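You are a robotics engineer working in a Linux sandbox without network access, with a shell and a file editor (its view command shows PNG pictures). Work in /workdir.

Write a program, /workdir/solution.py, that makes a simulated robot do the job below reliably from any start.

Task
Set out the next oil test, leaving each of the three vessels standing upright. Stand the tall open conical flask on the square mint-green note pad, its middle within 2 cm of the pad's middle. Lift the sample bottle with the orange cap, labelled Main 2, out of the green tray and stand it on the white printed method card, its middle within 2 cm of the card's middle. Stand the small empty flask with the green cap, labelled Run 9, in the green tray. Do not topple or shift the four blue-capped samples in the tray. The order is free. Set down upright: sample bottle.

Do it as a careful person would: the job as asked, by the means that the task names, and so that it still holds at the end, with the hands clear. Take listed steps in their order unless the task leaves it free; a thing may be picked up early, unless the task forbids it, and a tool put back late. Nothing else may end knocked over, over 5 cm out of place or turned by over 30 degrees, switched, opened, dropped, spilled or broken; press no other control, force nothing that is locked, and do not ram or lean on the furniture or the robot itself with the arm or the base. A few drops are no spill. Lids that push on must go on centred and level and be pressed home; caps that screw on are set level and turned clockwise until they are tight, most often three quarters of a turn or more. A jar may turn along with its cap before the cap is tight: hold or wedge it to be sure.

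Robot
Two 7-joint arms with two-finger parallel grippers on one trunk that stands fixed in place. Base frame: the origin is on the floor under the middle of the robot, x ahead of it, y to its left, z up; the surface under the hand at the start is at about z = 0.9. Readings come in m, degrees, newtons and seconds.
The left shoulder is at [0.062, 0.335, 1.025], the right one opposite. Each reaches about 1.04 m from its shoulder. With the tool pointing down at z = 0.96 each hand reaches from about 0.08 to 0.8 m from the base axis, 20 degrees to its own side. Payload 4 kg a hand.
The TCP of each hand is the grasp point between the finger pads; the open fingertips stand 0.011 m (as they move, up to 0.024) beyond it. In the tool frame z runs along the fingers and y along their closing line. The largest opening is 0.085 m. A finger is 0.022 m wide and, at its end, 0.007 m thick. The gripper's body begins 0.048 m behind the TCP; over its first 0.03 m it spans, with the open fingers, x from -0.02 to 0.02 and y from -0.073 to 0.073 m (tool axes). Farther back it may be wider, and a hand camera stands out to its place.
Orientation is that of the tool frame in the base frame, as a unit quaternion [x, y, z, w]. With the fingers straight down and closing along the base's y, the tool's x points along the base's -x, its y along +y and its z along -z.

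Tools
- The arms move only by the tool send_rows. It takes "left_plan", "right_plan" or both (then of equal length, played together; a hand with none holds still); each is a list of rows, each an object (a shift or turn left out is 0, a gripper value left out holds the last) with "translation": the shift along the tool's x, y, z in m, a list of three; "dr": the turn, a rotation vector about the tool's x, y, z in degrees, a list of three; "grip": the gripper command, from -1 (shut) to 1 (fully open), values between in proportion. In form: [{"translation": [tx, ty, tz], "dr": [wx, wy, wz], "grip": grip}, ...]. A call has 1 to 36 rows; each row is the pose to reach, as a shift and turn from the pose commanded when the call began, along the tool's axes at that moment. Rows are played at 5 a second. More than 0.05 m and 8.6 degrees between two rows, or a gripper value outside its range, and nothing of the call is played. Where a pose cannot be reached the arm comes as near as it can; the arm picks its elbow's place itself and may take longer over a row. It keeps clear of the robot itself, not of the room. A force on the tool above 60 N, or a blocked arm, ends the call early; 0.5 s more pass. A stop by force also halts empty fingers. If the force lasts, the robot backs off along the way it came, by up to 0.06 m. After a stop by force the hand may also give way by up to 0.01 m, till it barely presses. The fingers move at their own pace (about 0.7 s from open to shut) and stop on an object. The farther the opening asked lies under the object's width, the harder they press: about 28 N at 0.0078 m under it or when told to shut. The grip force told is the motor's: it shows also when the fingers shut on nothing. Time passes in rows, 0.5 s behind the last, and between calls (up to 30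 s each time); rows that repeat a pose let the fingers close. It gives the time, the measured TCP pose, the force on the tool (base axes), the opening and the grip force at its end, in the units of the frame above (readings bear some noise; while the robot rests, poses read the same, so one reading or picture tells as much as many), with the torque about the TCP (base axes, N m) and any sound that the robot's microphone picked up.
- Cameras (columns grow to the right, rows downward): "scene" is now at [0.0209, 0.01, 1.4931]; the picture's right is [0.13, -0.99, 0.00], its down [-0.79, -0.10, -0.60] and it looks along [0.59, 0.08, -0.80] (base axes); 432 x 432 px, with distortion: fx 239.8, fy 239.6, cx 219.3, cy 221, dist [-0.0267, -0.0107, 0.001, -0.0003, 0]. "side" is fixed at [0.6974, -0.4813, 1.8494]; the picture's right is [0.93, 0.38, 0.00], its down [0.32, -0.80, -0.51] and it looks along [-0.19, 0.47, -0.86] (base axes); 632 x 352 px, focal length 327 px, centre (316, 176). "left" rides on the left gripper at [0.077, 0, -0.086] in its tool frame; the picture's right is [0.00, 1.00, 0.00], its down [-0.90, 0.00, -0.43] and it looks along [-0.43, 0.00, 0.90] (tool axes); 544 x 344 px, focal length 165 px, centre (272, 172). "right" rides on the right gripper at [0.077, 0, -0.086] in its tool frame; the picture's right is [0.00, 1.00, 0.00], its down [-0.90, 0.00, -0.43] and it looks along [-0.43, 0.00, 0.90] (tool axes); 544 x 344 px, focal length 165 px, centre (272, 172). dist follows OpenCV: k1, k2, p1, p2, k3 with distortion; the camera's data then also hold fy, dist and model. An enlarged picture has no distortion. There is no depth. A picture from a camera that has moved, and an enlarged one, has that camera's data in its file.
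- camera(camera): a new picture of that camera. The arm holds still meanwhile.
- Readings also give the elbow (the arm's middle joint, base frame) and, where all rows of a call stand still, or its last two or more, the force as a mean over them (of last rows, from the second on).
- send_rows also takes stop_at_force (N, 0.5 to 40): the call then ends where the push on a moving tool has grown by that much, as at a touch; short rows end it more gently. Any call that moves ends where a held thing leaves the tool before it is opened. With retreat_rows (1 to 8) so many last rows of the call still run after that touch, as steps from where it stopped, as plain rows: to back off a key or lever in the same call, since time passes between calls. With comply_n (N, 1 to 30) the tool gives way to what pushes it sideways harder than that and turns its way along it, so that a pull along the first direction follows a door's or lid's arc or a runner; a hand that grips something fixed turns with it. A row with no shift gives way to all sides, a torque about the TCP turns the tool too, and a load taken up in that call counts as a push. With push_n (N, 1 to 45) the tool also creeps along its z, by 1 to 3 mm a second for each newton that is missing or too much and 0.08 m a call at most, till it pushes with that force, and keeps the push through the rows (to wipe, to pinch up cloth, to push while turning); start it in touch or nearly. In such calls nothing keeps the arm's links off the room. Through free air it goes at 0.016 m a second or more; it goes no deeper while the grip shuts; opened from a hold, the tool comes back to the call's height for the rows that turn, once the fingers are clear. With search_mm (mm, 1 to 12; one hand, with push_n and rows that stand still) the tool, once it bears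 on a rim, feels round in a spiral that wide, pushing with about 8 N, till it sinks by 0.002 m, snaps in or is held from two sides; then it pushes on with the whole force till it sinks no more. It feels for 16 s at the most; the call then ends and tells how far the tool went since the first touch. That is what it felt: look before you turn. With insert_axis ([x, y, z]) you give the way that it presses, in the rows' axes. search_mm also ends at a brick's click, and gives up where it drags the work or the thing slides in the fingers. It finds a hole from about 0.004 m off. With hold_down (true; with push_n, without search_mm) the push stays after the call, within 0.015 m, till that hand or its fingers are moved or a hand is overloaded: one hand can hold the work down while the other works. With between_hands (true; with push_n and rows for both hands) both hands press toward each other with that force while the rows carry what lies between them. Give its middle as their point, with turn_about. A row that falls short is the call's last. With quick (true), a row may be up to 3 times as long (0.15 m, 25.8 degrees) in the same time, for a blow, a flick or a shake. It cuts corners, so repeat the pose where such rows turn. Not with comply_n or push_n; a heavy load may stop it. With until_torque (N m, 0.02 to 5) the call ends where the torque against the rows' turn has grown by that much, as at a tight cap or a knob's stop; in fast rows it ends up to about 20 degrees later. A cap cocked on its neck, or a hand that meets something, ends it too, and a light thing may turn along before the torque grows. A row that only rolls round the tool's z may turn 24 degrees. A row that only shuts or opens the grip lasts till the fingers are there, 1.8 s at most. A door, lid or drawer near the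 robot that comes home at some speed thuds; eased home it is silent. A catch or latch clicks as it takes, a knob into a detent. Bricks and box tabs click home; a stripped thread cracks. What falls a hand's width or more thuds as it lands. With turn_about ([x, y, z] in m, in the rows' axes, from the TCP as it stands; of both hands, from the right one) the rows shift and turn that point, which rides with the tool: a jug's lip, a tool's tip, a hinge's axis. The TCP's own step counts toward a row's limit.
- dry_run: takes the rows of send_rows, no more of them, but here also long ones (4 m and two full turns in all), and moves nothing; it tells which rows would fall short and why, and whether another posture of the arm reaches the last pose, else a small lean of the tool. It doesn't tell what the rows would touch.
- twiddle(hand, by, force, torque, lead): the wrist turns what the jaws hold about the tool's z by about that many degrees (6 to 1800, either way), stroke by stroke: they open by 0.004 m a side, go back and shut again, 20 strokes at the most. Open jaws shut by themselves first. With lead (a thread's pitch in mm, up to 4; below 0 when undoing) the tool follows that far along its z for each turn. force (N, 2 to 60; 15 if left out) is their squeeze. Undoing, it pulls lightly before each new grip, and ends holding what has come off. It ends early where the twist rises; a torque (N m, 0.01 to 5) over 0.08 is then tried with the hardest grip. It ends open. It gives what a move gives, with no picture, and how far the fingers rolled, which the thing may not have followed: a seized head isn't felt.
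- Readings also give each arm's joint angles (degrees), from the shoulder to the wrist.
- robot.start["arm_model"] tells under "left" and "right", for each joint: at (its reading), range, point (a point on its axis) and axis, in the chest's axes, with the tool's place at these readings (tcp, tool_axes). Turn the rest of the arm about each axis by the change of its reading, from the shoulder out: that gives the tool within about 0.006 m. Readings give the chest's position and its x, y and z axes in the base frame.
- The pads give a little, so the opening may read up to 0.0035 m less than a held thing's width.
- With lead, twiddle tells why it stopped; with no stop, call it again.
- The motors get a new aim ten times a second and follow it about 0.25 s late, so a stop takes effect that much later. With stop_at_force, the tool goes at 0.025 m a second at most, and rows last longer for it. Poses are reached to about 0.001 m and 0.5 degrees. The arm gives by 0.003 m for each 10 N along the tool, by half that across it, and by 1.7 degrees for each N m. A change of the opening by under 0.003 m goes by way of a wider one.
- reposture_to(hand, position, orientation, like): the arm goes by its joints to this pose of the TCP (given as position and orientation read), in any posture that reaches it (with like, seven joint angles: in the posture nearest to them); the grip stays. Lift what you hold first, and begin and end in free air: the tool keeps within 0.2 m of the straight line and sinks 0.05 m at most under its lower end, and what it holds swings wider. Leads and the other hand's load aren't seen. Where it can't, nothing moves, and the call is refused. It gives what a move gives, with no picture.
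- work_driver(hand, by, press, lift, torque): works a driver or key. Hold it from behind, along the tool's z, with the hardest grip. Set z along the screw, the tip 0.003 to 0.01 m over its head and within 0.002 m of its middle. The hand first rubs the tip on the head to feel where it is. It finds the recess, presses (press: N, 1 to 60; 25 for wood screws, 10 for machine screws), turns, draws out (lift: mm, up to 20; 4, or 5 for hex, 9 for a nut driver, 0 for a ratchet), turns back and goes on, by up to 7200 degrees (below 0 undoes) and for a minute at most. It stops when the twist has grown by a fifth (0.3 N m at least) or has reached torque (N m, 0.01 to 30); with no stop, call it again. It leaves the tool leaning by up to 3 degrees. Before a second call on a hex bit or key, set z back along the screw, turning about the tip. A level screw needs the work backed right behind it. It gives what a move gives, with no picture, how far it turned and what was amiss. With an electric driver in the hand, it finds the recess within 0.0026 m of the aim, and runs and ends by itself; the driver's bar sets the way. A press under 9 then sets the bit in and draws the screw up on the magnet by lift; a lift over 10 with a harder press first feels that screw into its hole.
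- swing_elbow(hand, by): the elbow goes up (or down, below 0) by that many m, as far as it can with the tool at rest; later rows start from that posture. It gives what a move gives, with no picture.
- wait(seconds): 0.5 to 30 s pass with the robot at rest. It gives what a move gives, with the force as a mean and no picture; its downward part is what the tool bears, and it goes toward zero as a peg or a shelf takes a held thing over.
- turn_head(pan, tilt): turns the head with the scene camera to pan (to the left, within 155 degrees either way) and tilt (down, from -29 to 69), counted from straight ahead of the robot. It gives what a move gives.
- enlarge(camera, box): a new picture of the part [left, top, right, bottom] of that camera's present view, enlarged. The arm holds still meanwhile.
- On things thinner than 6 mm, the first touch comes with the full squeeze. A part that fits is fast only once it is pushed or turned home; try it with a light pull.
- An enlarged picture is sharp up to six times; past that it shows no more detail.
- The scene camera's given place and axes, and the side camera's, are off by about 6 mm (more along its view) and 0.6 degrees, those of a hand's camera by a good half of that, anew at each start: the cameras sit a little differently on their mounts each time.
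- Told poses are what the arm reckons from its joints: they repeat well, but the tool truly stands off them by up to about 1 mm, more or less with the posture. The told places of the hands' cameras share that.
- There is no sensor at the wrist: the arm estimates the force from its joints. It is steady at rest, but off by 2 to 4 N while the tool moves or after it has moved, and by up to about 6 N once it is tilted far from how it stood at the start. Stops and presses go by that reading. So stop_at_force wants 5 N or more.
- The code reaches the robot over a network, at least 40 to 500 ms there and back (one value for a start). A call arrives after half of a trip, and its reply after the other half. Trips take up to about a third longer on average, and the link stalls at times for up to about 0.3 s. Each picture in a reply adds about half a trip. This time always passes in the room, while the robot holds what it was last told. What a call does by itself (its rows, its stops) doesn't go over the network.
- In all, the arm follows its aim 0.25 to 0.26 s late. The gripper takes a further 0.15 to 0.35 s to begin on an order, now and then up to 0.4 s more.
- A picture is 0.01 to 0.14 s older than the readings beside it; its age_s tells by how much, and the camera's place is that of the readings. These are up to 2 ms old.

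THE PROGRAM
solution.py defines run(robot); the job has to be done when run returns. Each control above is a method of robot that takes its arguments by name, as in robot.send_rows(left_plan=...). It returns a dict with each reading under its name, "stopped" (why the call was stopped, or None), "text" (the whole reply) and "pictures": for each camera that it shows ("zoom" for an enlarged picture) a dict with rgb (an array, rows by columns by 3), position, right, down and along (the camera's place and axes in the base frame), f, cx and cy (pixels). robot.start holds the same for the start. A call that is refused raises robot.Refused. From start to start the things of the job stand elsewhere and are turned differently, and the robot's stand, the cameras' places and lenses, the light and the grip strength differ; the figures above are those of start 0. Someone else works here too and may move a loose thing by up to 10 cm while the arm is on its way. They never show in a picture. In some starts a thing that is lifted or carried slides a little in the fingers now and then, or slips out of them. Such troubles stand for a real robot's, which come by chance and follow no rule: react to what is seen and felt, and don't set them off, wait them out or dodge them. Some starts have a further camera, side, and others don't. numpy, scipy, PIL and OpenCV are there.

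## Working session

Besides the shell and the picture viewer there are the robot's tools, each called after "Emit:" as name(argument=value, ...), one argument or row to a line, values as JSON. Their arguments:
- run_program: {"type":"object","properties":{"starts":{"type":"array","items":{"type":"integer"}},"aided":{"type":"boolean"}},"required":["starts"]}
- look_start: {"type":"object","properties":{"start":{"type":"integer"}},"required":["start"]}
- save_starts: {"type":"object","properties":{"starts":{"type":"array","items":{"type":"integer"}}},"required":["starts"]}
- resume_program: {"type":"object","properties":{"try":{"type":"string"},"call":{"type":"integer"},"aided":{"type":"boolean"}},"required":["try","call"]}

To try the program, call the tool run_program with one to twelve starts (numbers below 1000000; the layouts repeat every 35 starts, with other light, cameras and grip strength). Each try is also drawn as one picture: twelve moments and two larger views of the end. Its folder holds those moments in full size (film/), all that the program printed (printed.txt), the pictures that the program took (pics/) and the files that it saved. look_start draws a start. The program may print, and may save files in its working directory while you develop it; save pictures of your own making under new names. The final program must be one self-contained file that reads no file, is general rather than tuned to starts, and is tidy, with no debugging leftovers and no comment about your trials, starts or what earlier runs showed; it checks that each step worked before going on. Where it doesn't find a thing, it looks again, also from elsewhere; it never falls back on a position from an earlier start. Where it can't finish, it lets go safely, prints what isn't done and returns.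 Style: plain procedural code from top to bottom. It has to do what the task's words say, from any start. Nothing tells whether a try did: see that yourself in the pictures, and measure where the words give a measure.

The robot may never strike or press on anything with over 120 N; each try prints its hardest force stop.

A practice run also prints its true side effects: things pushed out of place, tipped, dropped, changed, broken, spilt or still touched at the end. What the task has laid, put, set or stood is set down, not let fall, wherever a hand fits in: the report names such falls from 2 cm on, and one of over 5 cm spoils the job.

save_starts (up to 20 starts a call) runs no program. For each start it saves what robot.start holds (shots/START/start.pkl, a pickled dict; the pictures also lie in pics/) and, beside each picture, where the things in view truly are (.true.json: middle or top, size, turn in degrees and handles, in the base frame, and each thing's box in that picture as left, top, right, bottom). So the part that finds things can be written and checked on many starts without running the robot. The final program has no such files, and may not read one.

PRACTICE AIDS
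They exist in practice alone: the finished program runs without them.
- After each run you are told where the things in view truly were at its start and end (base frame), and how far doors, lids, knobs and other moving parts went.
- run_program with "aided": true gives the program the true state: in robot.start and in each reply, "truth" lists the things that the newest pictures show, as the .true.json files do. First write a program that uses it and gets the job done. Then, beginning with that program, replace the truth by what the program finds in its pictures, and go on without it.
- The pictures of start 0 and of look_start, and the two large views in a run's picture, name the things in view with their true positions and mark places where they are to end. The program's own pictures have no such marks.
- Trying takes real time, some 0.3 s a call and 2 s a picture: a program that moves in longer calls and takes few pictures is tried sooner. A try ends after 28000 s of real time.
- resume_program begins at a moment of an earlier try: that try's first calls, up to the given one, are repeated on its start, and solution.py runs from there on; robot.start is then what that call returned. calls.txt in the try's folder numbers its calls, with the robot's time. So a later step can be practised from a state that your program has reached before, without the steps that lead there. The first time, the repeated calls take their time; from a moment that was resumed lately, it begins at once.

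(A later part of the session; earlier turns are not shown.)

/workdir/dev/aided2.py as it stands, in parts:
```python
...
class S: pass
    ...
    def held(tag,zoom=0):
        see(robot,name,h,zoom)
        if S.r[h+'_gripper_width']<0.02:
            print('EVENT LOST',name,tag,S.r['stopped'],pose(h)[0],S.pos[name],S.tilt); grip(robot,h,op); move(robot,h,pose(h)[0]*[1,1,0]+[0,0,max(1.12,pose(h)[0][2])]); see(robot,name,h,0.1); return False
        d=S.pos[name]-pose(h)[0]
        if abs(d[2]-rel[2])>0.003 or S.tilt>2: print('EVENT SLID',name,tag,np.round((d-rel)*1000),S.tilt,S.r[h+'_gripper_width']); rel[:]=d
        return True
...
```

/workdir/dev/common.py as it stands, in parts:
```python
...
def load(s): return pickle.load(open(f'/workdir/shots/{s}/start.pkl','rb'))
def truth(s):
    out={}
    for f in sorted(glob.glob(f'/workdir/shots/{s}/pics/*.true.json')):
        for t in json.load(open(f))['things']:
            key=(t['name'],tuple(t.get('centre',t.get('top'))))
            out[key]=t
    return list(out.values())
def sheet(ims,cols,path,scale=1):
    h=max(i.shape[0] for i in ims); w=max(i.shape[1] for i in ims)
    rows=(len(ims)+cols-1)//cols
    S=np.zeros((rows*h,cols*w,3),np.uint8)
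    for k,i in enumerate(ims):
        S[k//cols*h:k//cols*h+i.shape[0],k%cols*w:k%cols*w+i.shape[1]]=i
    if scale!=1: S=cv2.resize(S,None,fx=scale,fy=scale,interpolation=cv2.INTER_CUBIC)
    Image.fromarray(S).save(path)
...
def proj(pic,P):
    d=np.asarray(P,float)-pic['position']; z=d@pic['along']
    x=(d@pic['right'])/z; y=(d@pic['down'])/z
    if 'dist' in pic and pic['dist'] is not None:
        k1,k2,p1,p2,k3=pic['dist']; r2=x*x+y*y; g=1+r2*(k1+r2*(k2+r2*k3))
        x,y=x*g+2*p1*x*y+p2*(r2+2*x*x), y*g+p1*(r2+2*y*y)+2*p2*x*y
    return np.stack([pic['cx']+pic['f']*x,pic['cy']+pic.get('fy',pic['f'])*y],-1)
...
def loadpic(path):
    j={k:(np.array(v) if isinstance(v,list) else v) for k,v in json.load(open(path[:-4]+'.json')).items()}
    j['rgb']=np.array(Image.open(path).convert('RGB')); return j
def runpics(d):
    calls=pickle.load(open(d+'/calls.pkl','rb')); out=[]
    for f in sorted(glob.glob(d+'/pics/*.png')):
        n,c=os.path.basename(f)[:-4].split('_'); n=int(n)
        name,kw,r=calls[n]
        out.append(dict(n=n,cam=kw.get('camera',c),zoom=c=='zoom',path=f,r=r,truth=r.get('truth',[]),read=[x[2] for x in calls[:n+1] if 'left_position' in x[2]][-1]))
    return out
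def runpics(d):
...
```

View /workdir/view/a.png

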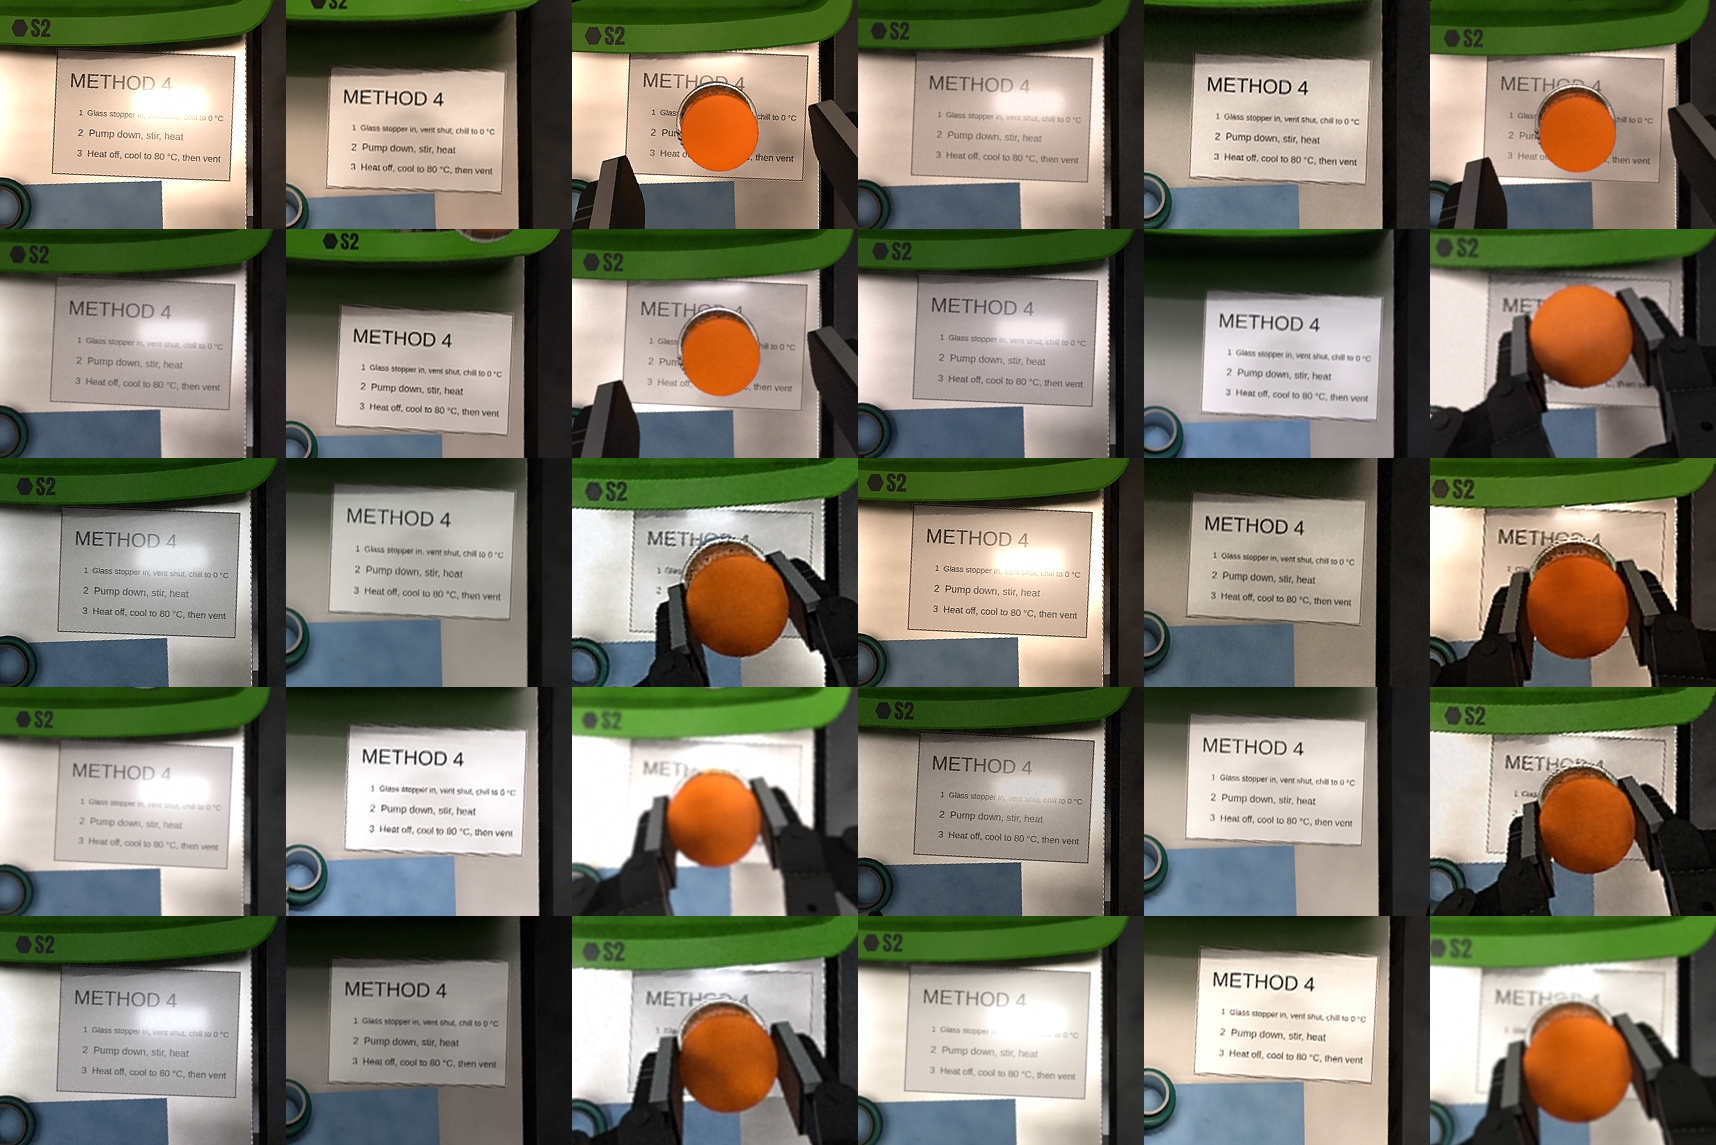

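```bash
cd /workdir/dev; cat > c2.py <<'E'
from common import *
def gains(rgb):
    f=rgb[::2,::2].reshape(-1,3).astype(float); mx=f.max(1); mn=f.min(1)
    k=(mx<245)&(mn>90)&(mx-mn<0.33*mx)
    g=np.median(f[k]/f[k].mean(1,keepdims=True),0); return g
res={}
for s in range(20):
    d=load(s); T=truth(s); card=np.array([t for t in T if t['name']=='method card'][0]['centre']); tray=card+[0.169,0.045,0.003]
    pad=np.array([t for t in T if t['name']=='mint note pad'][0]['centre'])
    pts=dict(orange=tray+[0.007,-0.077,0.081],blue=tray+[-0.027,0.074,0.094],navy=tray+[-0.063,-0.046,0.081],tray=tray+[0.05,0.06,0],green=card+[-0.306,0.014,0.094],pad=pad,towel=card+[-0.14,0.06,0],cork=card+[-0.086,-0.195,0.03])
    if s<6: print(s,[np.round(gains(p['rgb']),2).tolist() for p in d['pictures'].values()])
    for c,pic in d['pictures'].items():
        hsv=cv2.cvtColor((pic['rgb']/gains(pic['rgb'])).astype(np.float32)/255,cv2.COLOR_RGB2HSV)
        for k,P in pts.items():
            u,v=proj(pic,P).astype(int)
            if 4<u<hsv.shape[1]-5 and 4<v<hsv.shape[0]-5:
                w=hsv[v-4:v+5,u-4:u+5].reshape(-1,3); h0=dict(orange=28,blue=225,navy=240,tray=95,green=130,pad=150,towel=210,cork=25)[k]
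                w=w[(abs(w[:,0]-h0)<(22 if k in('green','tray') else 35))&(w[:,1]>0.15)&(w[:,2]>0.15)]
                if len(w)>22: res.setdefault(k,[]).append(np.median(w,0))
for k,v in res.items():
    v=np.array(v); print(k,len(v),*[np.round(np.percentile(v[:,i],[0,5,50,95,100]),2).tolist() for i in range(3)])
ims=[]
for s in (1,4,5,6,8,10):
    P=runpics(f'../runs/005_start{s}')
    z=[p for p in P if p['zoom'] and p['cam']=='right']; l=[p for p in P if p['zoom'] and p['cam']=='left']
    for p in [z[1],z[-2],z[-1],l[0],l[-3],l[-2]]: ims.append(cv2.resize(loadpic(p['path'])['rgb'],None,fx=0.6,fy=0.6,interpolation=cv2.INTER_AREA))
sheet(ims,6,'../view/a.png')
E
python3 c2.py
```

```text
0 [[1.08, 0.99, 0.92], [1.06, 1.0, 0.93], [1.03, 1.02, 0.95], [1.13, 0.99, 0.89]]
1 [[1.1, 0.99, 0.91], [1.14, 0.99, 0.87], [1.12, 1.0, 0.88], [1.1, 0.99, 0.9]]
2 [[1.05, 1.03, 0.92], [1.06, 1.01, 0.93], [1.08, 1.01, 0.91], [1.07, 1.01, 0.92]]
3 [[1.07, 1.0, 0.94], [1.12, 0.99, 0.9], [1.02, 1.01, 0.97], [1.06, 1.0, 0.95]]
4 [[1.06, 0.99, 0.95], [1.07, 0.99, 0.93], [1.09, 1.0, 0.92], [1.07, 1.0, 0.93]]
5 [[1.0, 0.98, 1.02], [1.07, 0.98, 0.95], [1.04, 0.99, 0.96], [1.02, 1.0, 0.98]]
orange 55 [25.73, 26.66, 30.67, 36.58, 41.94] [0.57, 0.63, 0.85, 0.96, 0.97] [0.45, 0.49, 0.82, 0.95, 0.98]
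navy 56 [231.23, 234.24, 235.84, 237.38, 238.12] [0.4, 0.46, 0.73, 0.81, 0.81] [0.2, 0.26, 0.32, 0.51, 0.55]
tray 70 [95.46, 96.7, 99.44, 102.49, 103.94] [0.38, 0.4, 0.6, 0.76, 0.81] [0.27, 0.32, 0.41, 0.55, 0.62]
green 74 [115.04, 123.83, 127.26, 130.32, 132.47] [0.33, 0.41, 0.67, 0.73, 0.75] [0.32, 0.4, 0.53, 0.65, 0.77]
pad 79 [151.92, 153.18, 157.3, 159.84, 161.33] [0.32, 0.34, 0.4, 0.42, 0.44] [0.47, 0.52, 0.65, 0.82, 0.86]
towel 78 [208.39, 209.11, 210.41, 211.82, 212.12] [0.33, 0.33, 0.36, 0.39, 0.41] [0.48, 0.52, 0.67, 0.82, 0.89]
cork 63 [25.33, 26.78, 27.63, 28.42, 28.74] [0.47, 0.58, 0.63, 0.67, 0.73] [0.24, 0.3, 0.44, 0.57, 0.64]
blue 61 [221.57, 222.26, 227.11, 228.68, 229.78] [0.68, 0.71, 0.87, 0.91, 0.92] [0.32, 0.36, 0.65, 0.96, 0.99]
```

View /workdir/view/a.png

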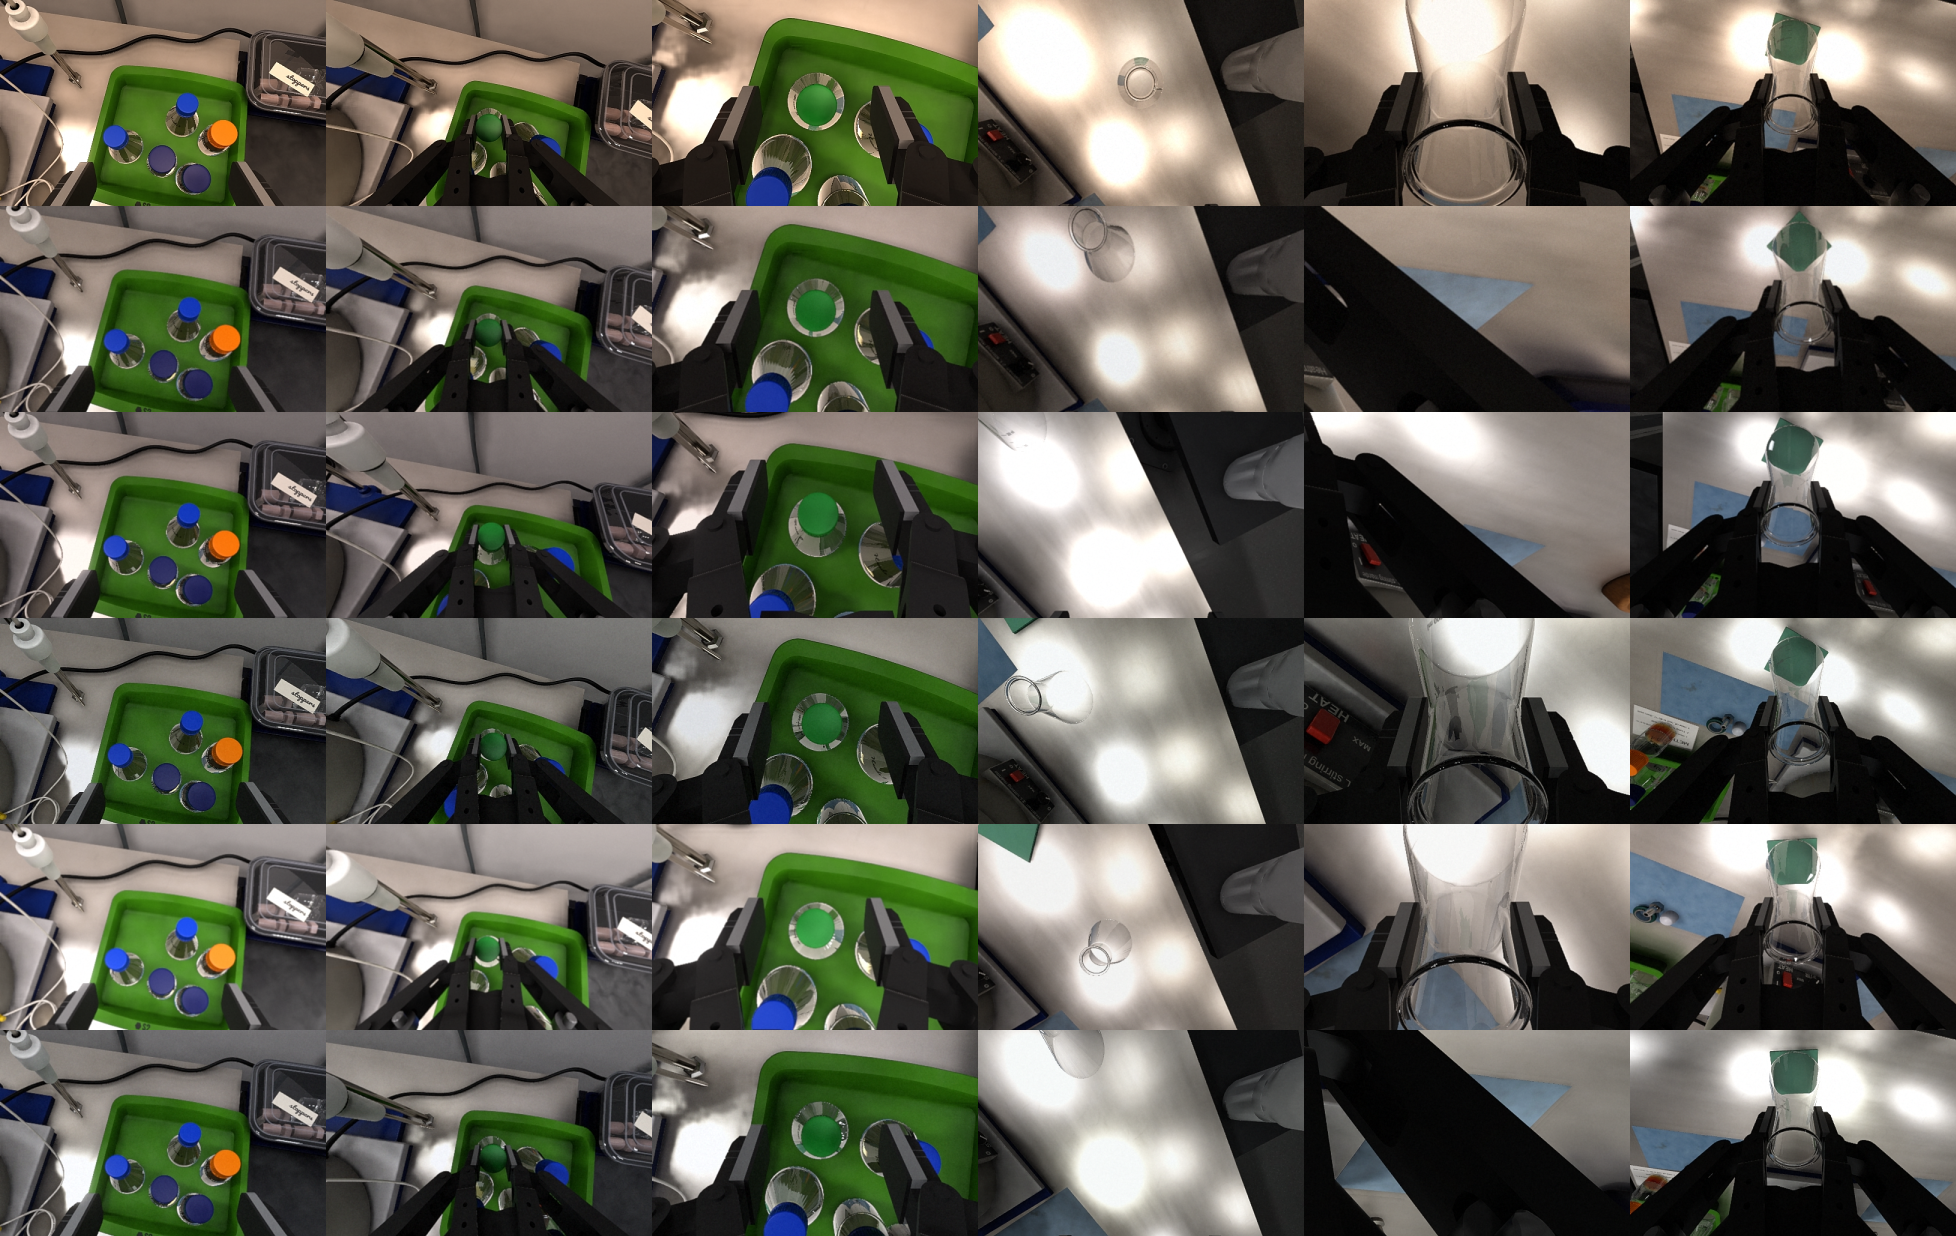

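```bash
cd /workdir/dev; cat > p_const.py <<'E'
"""Sets out the oil test: sample bottle onto the card, small flask into the tray, conical flask onto the pad."""
import cv2
import numpy as np
from scipy.optimize import least_squares
from scipy.spatial.transform import Rotation

# Heights in the base frame, and sizes, in metres.
BENCH = 0.900
TRAY_FLOOR = BENCH + 0.003
TRAY_RIM = BENCH + 0.048
PAD_TOP = BENCH + 0.008
PAD_HALF = 0.038
CARD_HALF = (0.0615, 0.043)
TRAY_FLOOR_HALF = np.array([0.092, 0.108])
UP = np.array([0.0, 0.0, 1.0])

# height: foot to top; radius: of the cap or rim; depth: of the cap; foot: radius of the body;
# grasp: how far under its top the vessel is held.
VESSELS = {
    "sample bottle": dict(hand="right", colour="orange", height=0.081, radius=0.019, depth=0.020,
                          foot=0.0245, grasp=0.010),
    "small flask": dict(hand="right", colour="green", height=0.094, radius=0.0155, depth=0.019,
                        foot=0.030, grasp=0.012),
    "conical flask": dict(hand="left", colour=None, height=0.144, radius=0.0185, depth=0.040,
                          foot=0.042, grasp=0.028),
}

# Hue range in degrees, least saturation and least value, after white balance.
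COLOURS = {
    "orange": (15, 48, 0.50, 0.18),
    "green": (114, 142, 0.38, 0.10),
    "tray": (80, 112, 0.28, 0.08),
    "mint": (143, 178, 0.17, 0.15),
    "blue": (216, 255, 0.28, 0.10),
}

E
cat > p_see.py <<'E'

# ---------------------------------------------------------------- pictures

def project(pic, points):
    """Pixel indices (column, row) of points in the base frame."""
    d = np.asarray(points, float) - pic["position"]
    depth = np.maximum(d @ pic["along"], 1e-3)
    x, y = d @ pic["right"] / depth, d @ pic["down"] / depth
    if pic.get("dist") is not None:
        k1, k2, p1, p2, k3 = pic["dist"]
        r2 = np.minimum(x * x + y * y, 2.5)
        gain = 1 + r2 * (k1 + r2 * (k2 + r2 * k3))
        x, y = (x * gain + 2 * p1 * x * y + p2 * (r2 + 2 * x * x),
                y * gain + 2 * p2 * x * y + p1 * (r2 + 2 * y * y))
    return np.stack([pic["cx"] - 0.5 + pic["f"] * x, pic["cy"] - 0.5 + pic.get("fy", pic["f"]) * y], -1)


def point_at_height(pic, pixel, z):
    """Roughly where a pixel's ray comes down to the height z, or None."""
    ray = (pic["along"] + pic["right"] * (pixel[0] + 0.5 - pic["cx"]) / pic["f"]
           + pic["down"] * (pixel[1] + 0.5 - pic["cy"]) / pic["f"])
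    if ray[2] > -0.2 or pic["position"][2] < z + 0.02:
        return None
    return pic["position"] + ray * (z - pic["position"][2]) / ray[2]


def pixel_size(pic, point):
    return max((np.asarray(point) - pic["position"]) @ pic["along"], 0.02) / pic["f"]


def plan_view(pic, middle, half, step):
    """The level square round a point, seen from above: grey picture, colour picture, grid of points."""
    ticks = np.arange(-round(half / step), round(half / step) + 1) * step
    grid = np.asarray(middle) + np.stack(np.broadcast_arrays(-ticks[:, None], -ticks[None, :], 0.0), -1)
    pixels = project(pic, grid).astype(np.float32)
    rgb = (pic["rgb"] / pic["white"]).astype(np.float32)
    rgb = cv2.GaussianBlur(rgb, (0, 0), max(0.4, 0.45 * step / pixel_size(pic, middle)))
    rgb = np.maximum(cv2.remap(rgb, pixels[..., 0], pixels[..., 1], cv2.INTER_CUBIC), 0)
    rows, columns = pic["rgb"].shape[:2]
    inside = ((pixels > 2) & (pixels < [columns - 3, rows - 3])).all(-1)
    return rgb, inside, grid


def white_of(rgb):
    """The colour cast of a picture, from its bright, nearly grey pixels."""
    pixels = rgb[::2, ::2].reshape(-1, 3).astype(float)
    high, low = pixels.max(1), pixels.min(1)
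    grey = pixels[(high < 245) & (low > 70) & (high - low < 0.33 * high)]
    if len(grey) < 200:
        return np.ones(3)
    return np.median(grey / grey.mean(1, keepdims=True), 0)


def blobs(pic, colour, bridge=0):
    """Outline pixels of each patch of a colour, the largest first; gaps of bridge pixels are closed."""
    rgb = cv2.GaussianBlur((pic["rgb"] / pic["white"] / 255).astype(np.float32), (0, 0), 0.7)
    hue, saturation, value = cv2.split(cv2.cvtColor(rgb, cv2.COLOR_RGB2HSV))
    low, high, least_saturation, least_value = COLOURS[colour]
    mask = ((hue > low) & (hue < high) & (saturation > least_saturation) & (value > least_value)).astype(np.uint8)
    speck = 5 if pic["f"] > 400 else 3
    mask = cv2.morphologyEx(mask, cv2.MORPH_OPEN, cv2.getStructuringElement(cv2.MORPH_ELLIPSE, (speck, speck)))
    if bridge:
        mask = cv2.morphologyEx(mask, cv2.MORPH_CLOSE, np.ones((bridge, bridge), np.uint8))
    outlines = cv2.findContours(mask, cv2.RETR_EXTERNAL, cv2.CHAIN_APPROX_NONE)[0]
    outlines = sorted((o for o in outlines if len(o) > 10), key=cv2.contourArea, reverse=True)
    return [o[:, 0] for o in outlines[:14]]


def circle(count):
    angles = np.arange(count) * 2 * np.pi / count
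    return np.stack([np.cos(angles), np.sin(angles), np.zeros(count)], -1)


def turned(points, yaw):
    return Rotation.from_rotvec(yaw * UP).apply(points)


def fit_outline(pic, outline, shape, guess):
    """Moves a solid, shape(values) -> corner points, till its silhouette is the outline.

    Returns the values and the misses, in metres, in 32 directions round the silhouette.
    """
    directions = circle(32)[:, :2].T
    seen = (outline @ directions).max(0) + 0.3
    scale = pixel_size(pic, shape(guess).mean(0))

    def misses(values):
        return ((project(pic, shape(values)) @ directions).max(0) - seen) * scale

    values = least_squares(misses, guess, x_scale=0.01, max_nfev=12).x
    values = least_squares(misses, values, loss="cauchy", f_scale=max(0.0007, scale), x_scale=0.01, max_nfev=20).x
    return values, np.abs(misses(values))


def cap_shape(vessel, top):
    rim = circle(40) * vessel["radius"] + top
    return np.vstack([rim, rim - vessel["depth"] * UP])


def find_caps(pic, colour, vessel, z, free_height=False):
    """(middle of the top, miss) of each upright cap of this colour and size at the height z, the best first."""
    found = []
    for outline in blobs(pic, colour):
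        guess = point_at_height(pic, outline.mean(0), z - vessel["depth"] / 2)
        if guess is None:
            continue
        scale = pixel_size(pic, guess)
        area = cv2.contourArea(cv2.convexHull(outline)) * scale ** 2
        if not 0.4 < area / (np.pi * vessel["radius"] ** 2) < 4:
            continue
        if free_height:
            top, misses = fit_outline(pic, outline, lambda v: cap_shape(vessel, v), np.r_[guess[:2], z])
        else:
            place, misses = fit_outline(pic, outline, lambda v: cap_shape(vessel, np.r_[v, z]), guess[:2])
            top = np.r_[place, z]
        miss = np.percentile(misses, 70)
        if miss < 0.0018 + 0.8 * scale:
            found.append((top, miss))
    return sorted(found, key=lambda item: item[1])


def find_samples(pic, tray):
    """(top, vessel) of each blue-capped sample in the tray."""
    found = [(miss, top, vessel) for vessel in (VESSELS["sample bottle"], VESSELS["small flask"])
             for top, miss in find_caps(pic, "blue", vessel, TRAY_FLOOR + vessel["height"])]
    samples = []
    for _, top, vessel in sorted(found, key=lambda item: item[0]):
        if in_tray(top, tray, -0.01) and all(apart(top, other) > 0.03 for other, _ in samples):
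            samples.append((top, vessel))
    return samples


def apart(a, b):
    """Level distance between two points."""
    return float(np.hypot(a[0] - b[0], a[1] - b[1]))


def wall_gap(point, tray):
    """How far inside the tray's walls a point is."""
    local = turned(np.r_[point[:2] - tray[:2], 0], -tray[2])[:2]
    return float((TRAY_FLOOR_HALF - np.abs(local)).min())


def in_tray(point, tray, margin=0.0):
    return wall_gap(point, tray) > margin


def tray_shape(tray):
    """Outer edge of the tray's rim: two straight sides, two bowed ones, round corners."""
    quarter = np.array([[0.1205, 0.0], [0.1195, 0.035], [0.1165, 0.07], [0.112, 0.099], [0.108, 0.110],
                        [0.101, 0.117], [0.090, 0.1205]])
    edge = np.vstack([quarter * signs for signs in ([1, 1], [1, -1], [-1, 1], [-1, -1])])
    return turned(np.c_[edge, np.zeros(len(edge))], tray[2]) + [tray[0], tray[1], TRAY_RIM]


def find_tray(pic):
    """(x, y, yaw) of the green tray, or None."""
    for outline in blobs(pic, "tray", bridge=7)[:2]:
        guess = point_at_height(pic, cv2.minAreaRect(outline)[0], TRAY_RIM)
        if guess is None:
            continue
        fits = [fit_outline(pic, outline, tray_shape, np.r_[guess[:2], yaw]) for yaw in np.arange(4) * np.pi / 4]
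        tray, misses = min(fits, key=lambda fit: np.minimum(fit[1], 0.01).mean())
        if np.percentile(misses, 70) < 0.003 + 2 * pixel_size(pic, guess):
            return tray
    return None


def pad_shape(pad):
    corners = turned(circle(4) * PAD_HALF * np.sqrt(2), pad[2]) + [pad[0], pad[1], BENCH]
    return np.vstack([corners, corners + (PAD_TOP - BENCH) * UP])


def find_pad(pic):
    """Middle of the top of the mint note pad, or None."""
    for outline in blobs(pic, "mint", bridge=7)[:3]:
        guess = point_at_height(pic, outline.mean(0), PAD_TOP)
        if guess is None:
            continue
        fits = [fit_outline(pic, outline, pad_shape, np.r_[guess[:2], yaw]) for yaw in np.arange(3) * np.pi / 6]
        pad, misses = min(fits, key=lambda fit: np.minimum(fit[1], 0.01).mean())
        if np.percentile(misses, 65) < 0.003 + 1.2 * pixel_size(pic, guess):
            return np.r_[pad[:2], PAD_TOP]
    return None


def card_print(step, degrees):
    """The card's border, heading and three lines of print as a square picture of ink."""
    fine = step / 4
    half = round(0.08 / step) * 4
    across, down = np.meshgrid(*[np.arange(-half - 1.5, half + 2) * fine] * 2)
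    c, s = np.cos(np.radians(degrees)), np.sin(np.radians(degrees))
    u, v = c * across + s * down, c * down - s * across
    edge = np.maximum(np.abs(u) - CARD_HALF[0], np.abs(v) - CARD_HALF[1])
    ink = 1.2 * (np.abs(edge) < 0.0006)
    for left, right, line, size in ((-0.053, 0.018, -0.0215, 0.0045), (-0.045, 0.057, 0.001, 0.0018),
                                    (-0.045, 0.025, 0.0155, 0.0023), (-0.045, 0.055, 0.030, 0.0021)):
        ink += (u > left) & (u < right) & (np.abs(v - line) < size)
    size = (half // 2 + 1,) * 2
    ink = cv2.GaussianBlur(cv2.resize(ink.astype(np.float32), size, interpolation=cv2.INTER_AREA), (0, 0), 0.0012 / step)
    return ink, cv2.resize((edge < 0.003).astype(np.float32), size, interpolation=cv2.INTER_NEAREST)


def find_card(pic, near, half):
    """(middle, likeness) of the best match for the method card within half of a point."""
    step = 0.002
    rgb, inside, grid = plan_view(pic, np.r_[near[:2], BENCH], half + 0.08, step / 4)
    grey = rgb.mean(-1)
    paper = cv2.morphologyEx(grey, cv2.MORPH_CLOSE, np.ones((9, 9), np.uint8))
    soft = cv2.blur(rgb, (5, 5))
    plain = inside & (paper > 55) & (soft.max(-1) - soft.min(-1) < 0.25 * soft.max(-1))
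    ink = np.clip((paper - grey) / (paper + 10) - 0.02, 0, 0.12) * plain
    ink = cv2.GaussianBlur(ink.astype(np.float32), (0, 0), 0.0015 * 4 / step)[::4, ::4].copy()
    grid = grid[::4, ::4]

    def match(degrees):
        pattern, area = card_print(step, degrees)
        pattern = (pattern - (pattern * area).sum() / area.sum()) * area
        total, square = (cv2.matchTemplate(image, area, cv2.TM_CCORR) for image in (ink, ink * ink))
        spread = np.sqrt(np.maximum(square - total ** 2 / area.sum(), 0) + area.sum() * 0.002 ** 2)
        likeness = cv2.matchTemplate(ink, pattern, cv2.TM_CCORR) / (spread * np.linalg.norm(pattern))
        row, column = np.unravel_index(likeness.argmax(), likeness.shape)
        return likeness.max(), degrees, grid[row + len(pattern) // 2, column + len(pattern) // 2]

    rough = max((match(degrees) for degrees in range(0, 360, 4)), key=lambda item: item[0])
    likeness, _, middle = max((match(rough[1] + more) for more in range(-2, 3)), key=lambda item: item[0])
    return middle, float(likeness)


def rim_scores(pic, middle, half, step=0.0005):
    """For each point of a level square, how much of the conical flask's glass rim runs round it (0 to 1)."""
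    rgb, inside, grid = plan_view(pic, middle, half + 0.02, step)
    shade = np.log(cv2.GaussianBlur(rgb.mean(-1), (0, 0), 0.7) + 25)
    slope = (cv2.Sobel(shade, cv2.CV_32F, 1, 0) + 1j * cv2.Sobel(shade, cv2.CV_32F, 0, 1)) / 8
    faint = 0.03 * min(1.0, step / pixel_size(pic, middle) + 0.2)
    lines = slope ** 2 / (np.abs(slope) ** 2 + faint ** 2) * inside
    reach = round(0.02 / step)
    ticks = np.arange(-reach, reach + 1) * step
    offset = ticks[None, :] + 1j * ticks[:, None]
    band = np.exp(-((np.abs(offset) - 0.0171) / 0.0022) ** 4)
    ring = band * np.exp(2j * np.angle(offset)) / band.sum()
    scores = sum(cv2.matchTemplate(np.float32(part(lines)), np.float32(part(ring)), cv2.TM_CCORR)
                 for part in (np.real, np.imag))
    return scores, grid[reach:-reach, reach:-reach]


def find_rims(pic, middle, half, count=1, step=0.0005):
    """(middle, score) of the likeliest rims within half of a point, at that point's height."""
    scores, grid = rim_scores(pic, middle, half, step)
    found = []
    for _ in range(count):
        row, column = np.unravel_index(scores.argmax(), scores.shape)
        found.append((grid[row, column], float(scores[row, column])))
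        scores[np.linalg.norm(grid - grid[row, column], axis=-1) < 0.012] = -1
    return found
E
cat > t1.py <<'E'
from common import *
import time,sys
exec(open('p_const.py').read()+open('p_see.py').read())
def tr(p,name): return [t for t in p['truth'] if t['name']==name]
def each(runs):
    for d in runs:
        white={}
        for p in runpics(d):
            pic=loadpic(p['path'])
            if not p['zoom']: white[p['cam']]=white_of(pic['rgb'])
            pic['white']=white.get(p['cam'],np.ones(3))
            yield d,p,pic
def visible(pic,P,m=20):
    u=project(pic,P); return m<u[0]<pic['rgb'].shape[1]-m and m<u[1]<pic['rgb'].shape[0]-m
E
cat > t2.py <<'E'
exec(open('t1.py').read())
for d in sorted(glob.glob('../runs/005_*')):
    s=int(d.split('start')[1]); card=np.array([t for t in truth(s) if t['name']=='method card'][0]['centre']); tray=card+[0.169,0.045,0.003]
    print('==',s)
    L=list(each([d])); o=''
    for _,p,pic in L[2:8]:
        t0=time.time(); t=find_tray(pic); o+=f" {p['cam'][0]}{'z' if p['zoom'] else ''}:"+('-' if t is None else str(np.round([(t[0]-tray[0])*1e3,(t[1]-tray[1])*1e3,(np.degrees(t[2])+90)%180-90]).astype(int).tolist()))
    print(' tray',o)
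    for _,p,pic in L[6:8]:
        print(' samples',[(np.round((t[:2]-tray[:2])*1e3).astype(int).tolist(),v['colour'][0]) for t,v in find_samples(pic,np.r_[tray[:2],0])])
    o=''
    for _,p,pic in L[2:20]:
        if visible(pic,card) and (p['zoom'] or p['n']<13):
            t0=time.time(); m,l=find_card(pic,card+[0.02,0.03,0],0.1); o+=f" {p['cam'][0]}{'z' if p['zoom'] else ''}:{np.round((m-card)[:2]*1e3).astype(int).tolist()}{l:.2f}"
    print(' card',o,round(time.time()-t0,2))
E
python3 t2.py
```

```text
== 1
 tray  s:[-49, 13, 3] r:[-10, -6, 3] r:[-12, -6, 0] rz:- r:[-3, -7, -90] rz:[3, 2, -86]
 samples [([-46, 5], 'o'), ([37, -18], 'g'), ([-28, 74], 'g'), ([-63, -46], 'o')]
 samples [([-46, 5], 'o'), ([-63, -46], 'o'), ([37, -18], 'g'), ([-28, 74], 'g')]
 card  s:[-10, 6]0.49 r:[0, 0]0.52 r:[-58, -52]0.38 rz:[0, 0]0.80 sz:[-10, 8]0.79 0.3
== 10
 tray  s:[-36, 17, 5] r:- r:- rz:- r:[-4, -13, -89] rz:[3, -5, 3]
 samples [([-47, 1], 'o'), ([-64, -49], 'o'), ([-29, 71], 'g'), ([37, -21], 'g')]
 samples [([-47, 1], 'o'), ([37, -21], 'g'), ([-29, 71], 'g'), ([-64, -50], 'o')]
 card  s:[8, 4]0.19 r:[44, 30]0.40 r:[0, -4]0.58 rz:[0, -4]0.83 sz:[8, 8]0.79 0.31
== 11
 tray  s:[-29, 2, 1] r:- r:- rz:- r:- rz:[5, 3, 1]
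 samples [([-65, -43], 'o'), ([-48, 7], 'o'), ([36, -16], 'g'), ([-29, 77], 'g')]
 samples [([-48, 7], 'o'), ([-65, -44], 'o'), ([-28, 77], 'g'), ([37, -16], 'g')]
 card  s:[12, -2]0.40 r:[2, 4]0.56 r:[-54, -58]0.48 rz:[0, 2]0.78 sz:[12, 0]0.85 0.32
== 3
 tray  s:[-40, 9, 3] r:[-13, -7, 3] r:[-11, -5, 2] rz:- r:[-3, -7, -90] rz:-
 samples [([-29, 74], 'g'), ([35, -17], 'g'), ([-47, 5], 'o'), ([-64, -44], 'o')]
 samples [([-47, 5], 'o'), ([35, -18], 'g'), ([-64, -45], 'o'), ([-29, 73], 'g')]
 card  s:[-2, 8]0.42 r:[-2, -2]0.66 r:[0, 0]0.52 rz:[0, 0]0.81 0.31
== 4
 tray  s:[-55, 5, 4] r:[-9, -7, 3] r:[-12, -6, -2] rz:- r:[-3, -9, -89] rz:[0, 4, -87]
 samples [([-46, 6], 'o'), ([-63, -45], 'o'), ([38, -18], 'g'), ([-26, 75], 'g')]
 samples [([-63, -45], 'o'), ([-45, 6], 'o'), ([38, -18], 'g'), ([-27, 75], 'g')]
 card  s:[-18, 0]0.43 r:[2, 2]0.71 r:[2, 0]0.67 rz:[2, 0]0.80 sz:[-18, 4]0.81 0.3
== 5
 tray  s:[-50, 1, 2] r:- r:- rz:- r:[-1, -12, -89] rz:[2, -3, 7]
 samples [([-44, 3], 'o'), ([-62, -47], 'o'), ([40, -20], 'g'), ([-25, 73], 'g')]
 samples [([-44, 3], 'o'), ([-61, -49], 'o'), ([41, -20], 'g'), ([-25, 73], 'g')]
 card  s:[-6, -6]0.23 r:[6, -2]0.74 r:[4, -2]0.65 rz:[4, -2]0.81 sz:[-6, -4]0.78 0.3
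== 6
 tray  s:[-33, 2, -8] r:[-16, -12, 1] r:- rz:- r:[-1, -13, -89] rz:-
 samples [([-46, 1], 'o'), ([-63, -50], 'o'), ([37, -22], 'g'), ([-28, 69], 'g')]
 samples [([-46, 1], 'o'), ([37, -21], 'g'), ([-28, 70], 'g'), ([-63, -50], 'o')]
 card  s:[16, 4]0.41 r:[0, -4]0.76 r:[0, -4]0.59 rz:[2, -4]0.78 sz:[16, 4]0.81 0.31
== 7
 tray  s:[-29, 13, 3] r:- r:- rz:- r:[-2, -7, -90] rz:[5, 1, 1]
 samples [([-63, -45], 'o'), ([-45, 6], 'o'), ([39, -18], 'g'), ([-26, 75], 'g')]
 samples [([-45, 6], 'o'), ([-63, -45], 'o'), ([39, -18], 'g'), ([-26, 75], 'g')]
 card  s:[12, 6]0.52 r:[46, 32]0.42 r:[2, 2]0.63 rz:[2, 0]0.84 sz:[12, 8]0.81 0.33
== 8
 tray  s:[-33, 3, 6] r:[-22, -10, 0] r:[-15, -9, -1] rz:- r:[-2, -4, -89] rz:-
 samples [([-28, 72], 'g'), ([33, -16], 'g'), ([-63, -42], 'o'), ([-48, 6], 'g')]
 samples [([34, -17], 'g'), ([-28, 72], 'g'), ([-46, 6], 'o'), ([-63, -42], 'o')]
 card  s:[-58, 90]0.22 r:[-2, -2]0.54 r:[-54, -58]0.51 rz:[0, 0]0.78 sz:[10, -4]0.80 0.32
== 9
 tray  s:- r:[-9, -10, 2] r:[-8, -8, 1] rz:- r:[1, -4, 1] rz:-
 samples [([39, -20], 'g'), ([-23, 70], 'g'), ([-42, 3], 'o'), ([-59, -46], 'o')]
 samples [([-23, 71], 'g'), ([39, -20], 'g'), ([-42, 3], 'o'), ([-59, -46], 'o')]
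 card  s:[16, 6]0.45 r:[4, -2]0.69 r:[4, -2]0.63 rz:[4, -2]0.82 sz:[16, 8]0.83 0.34
```

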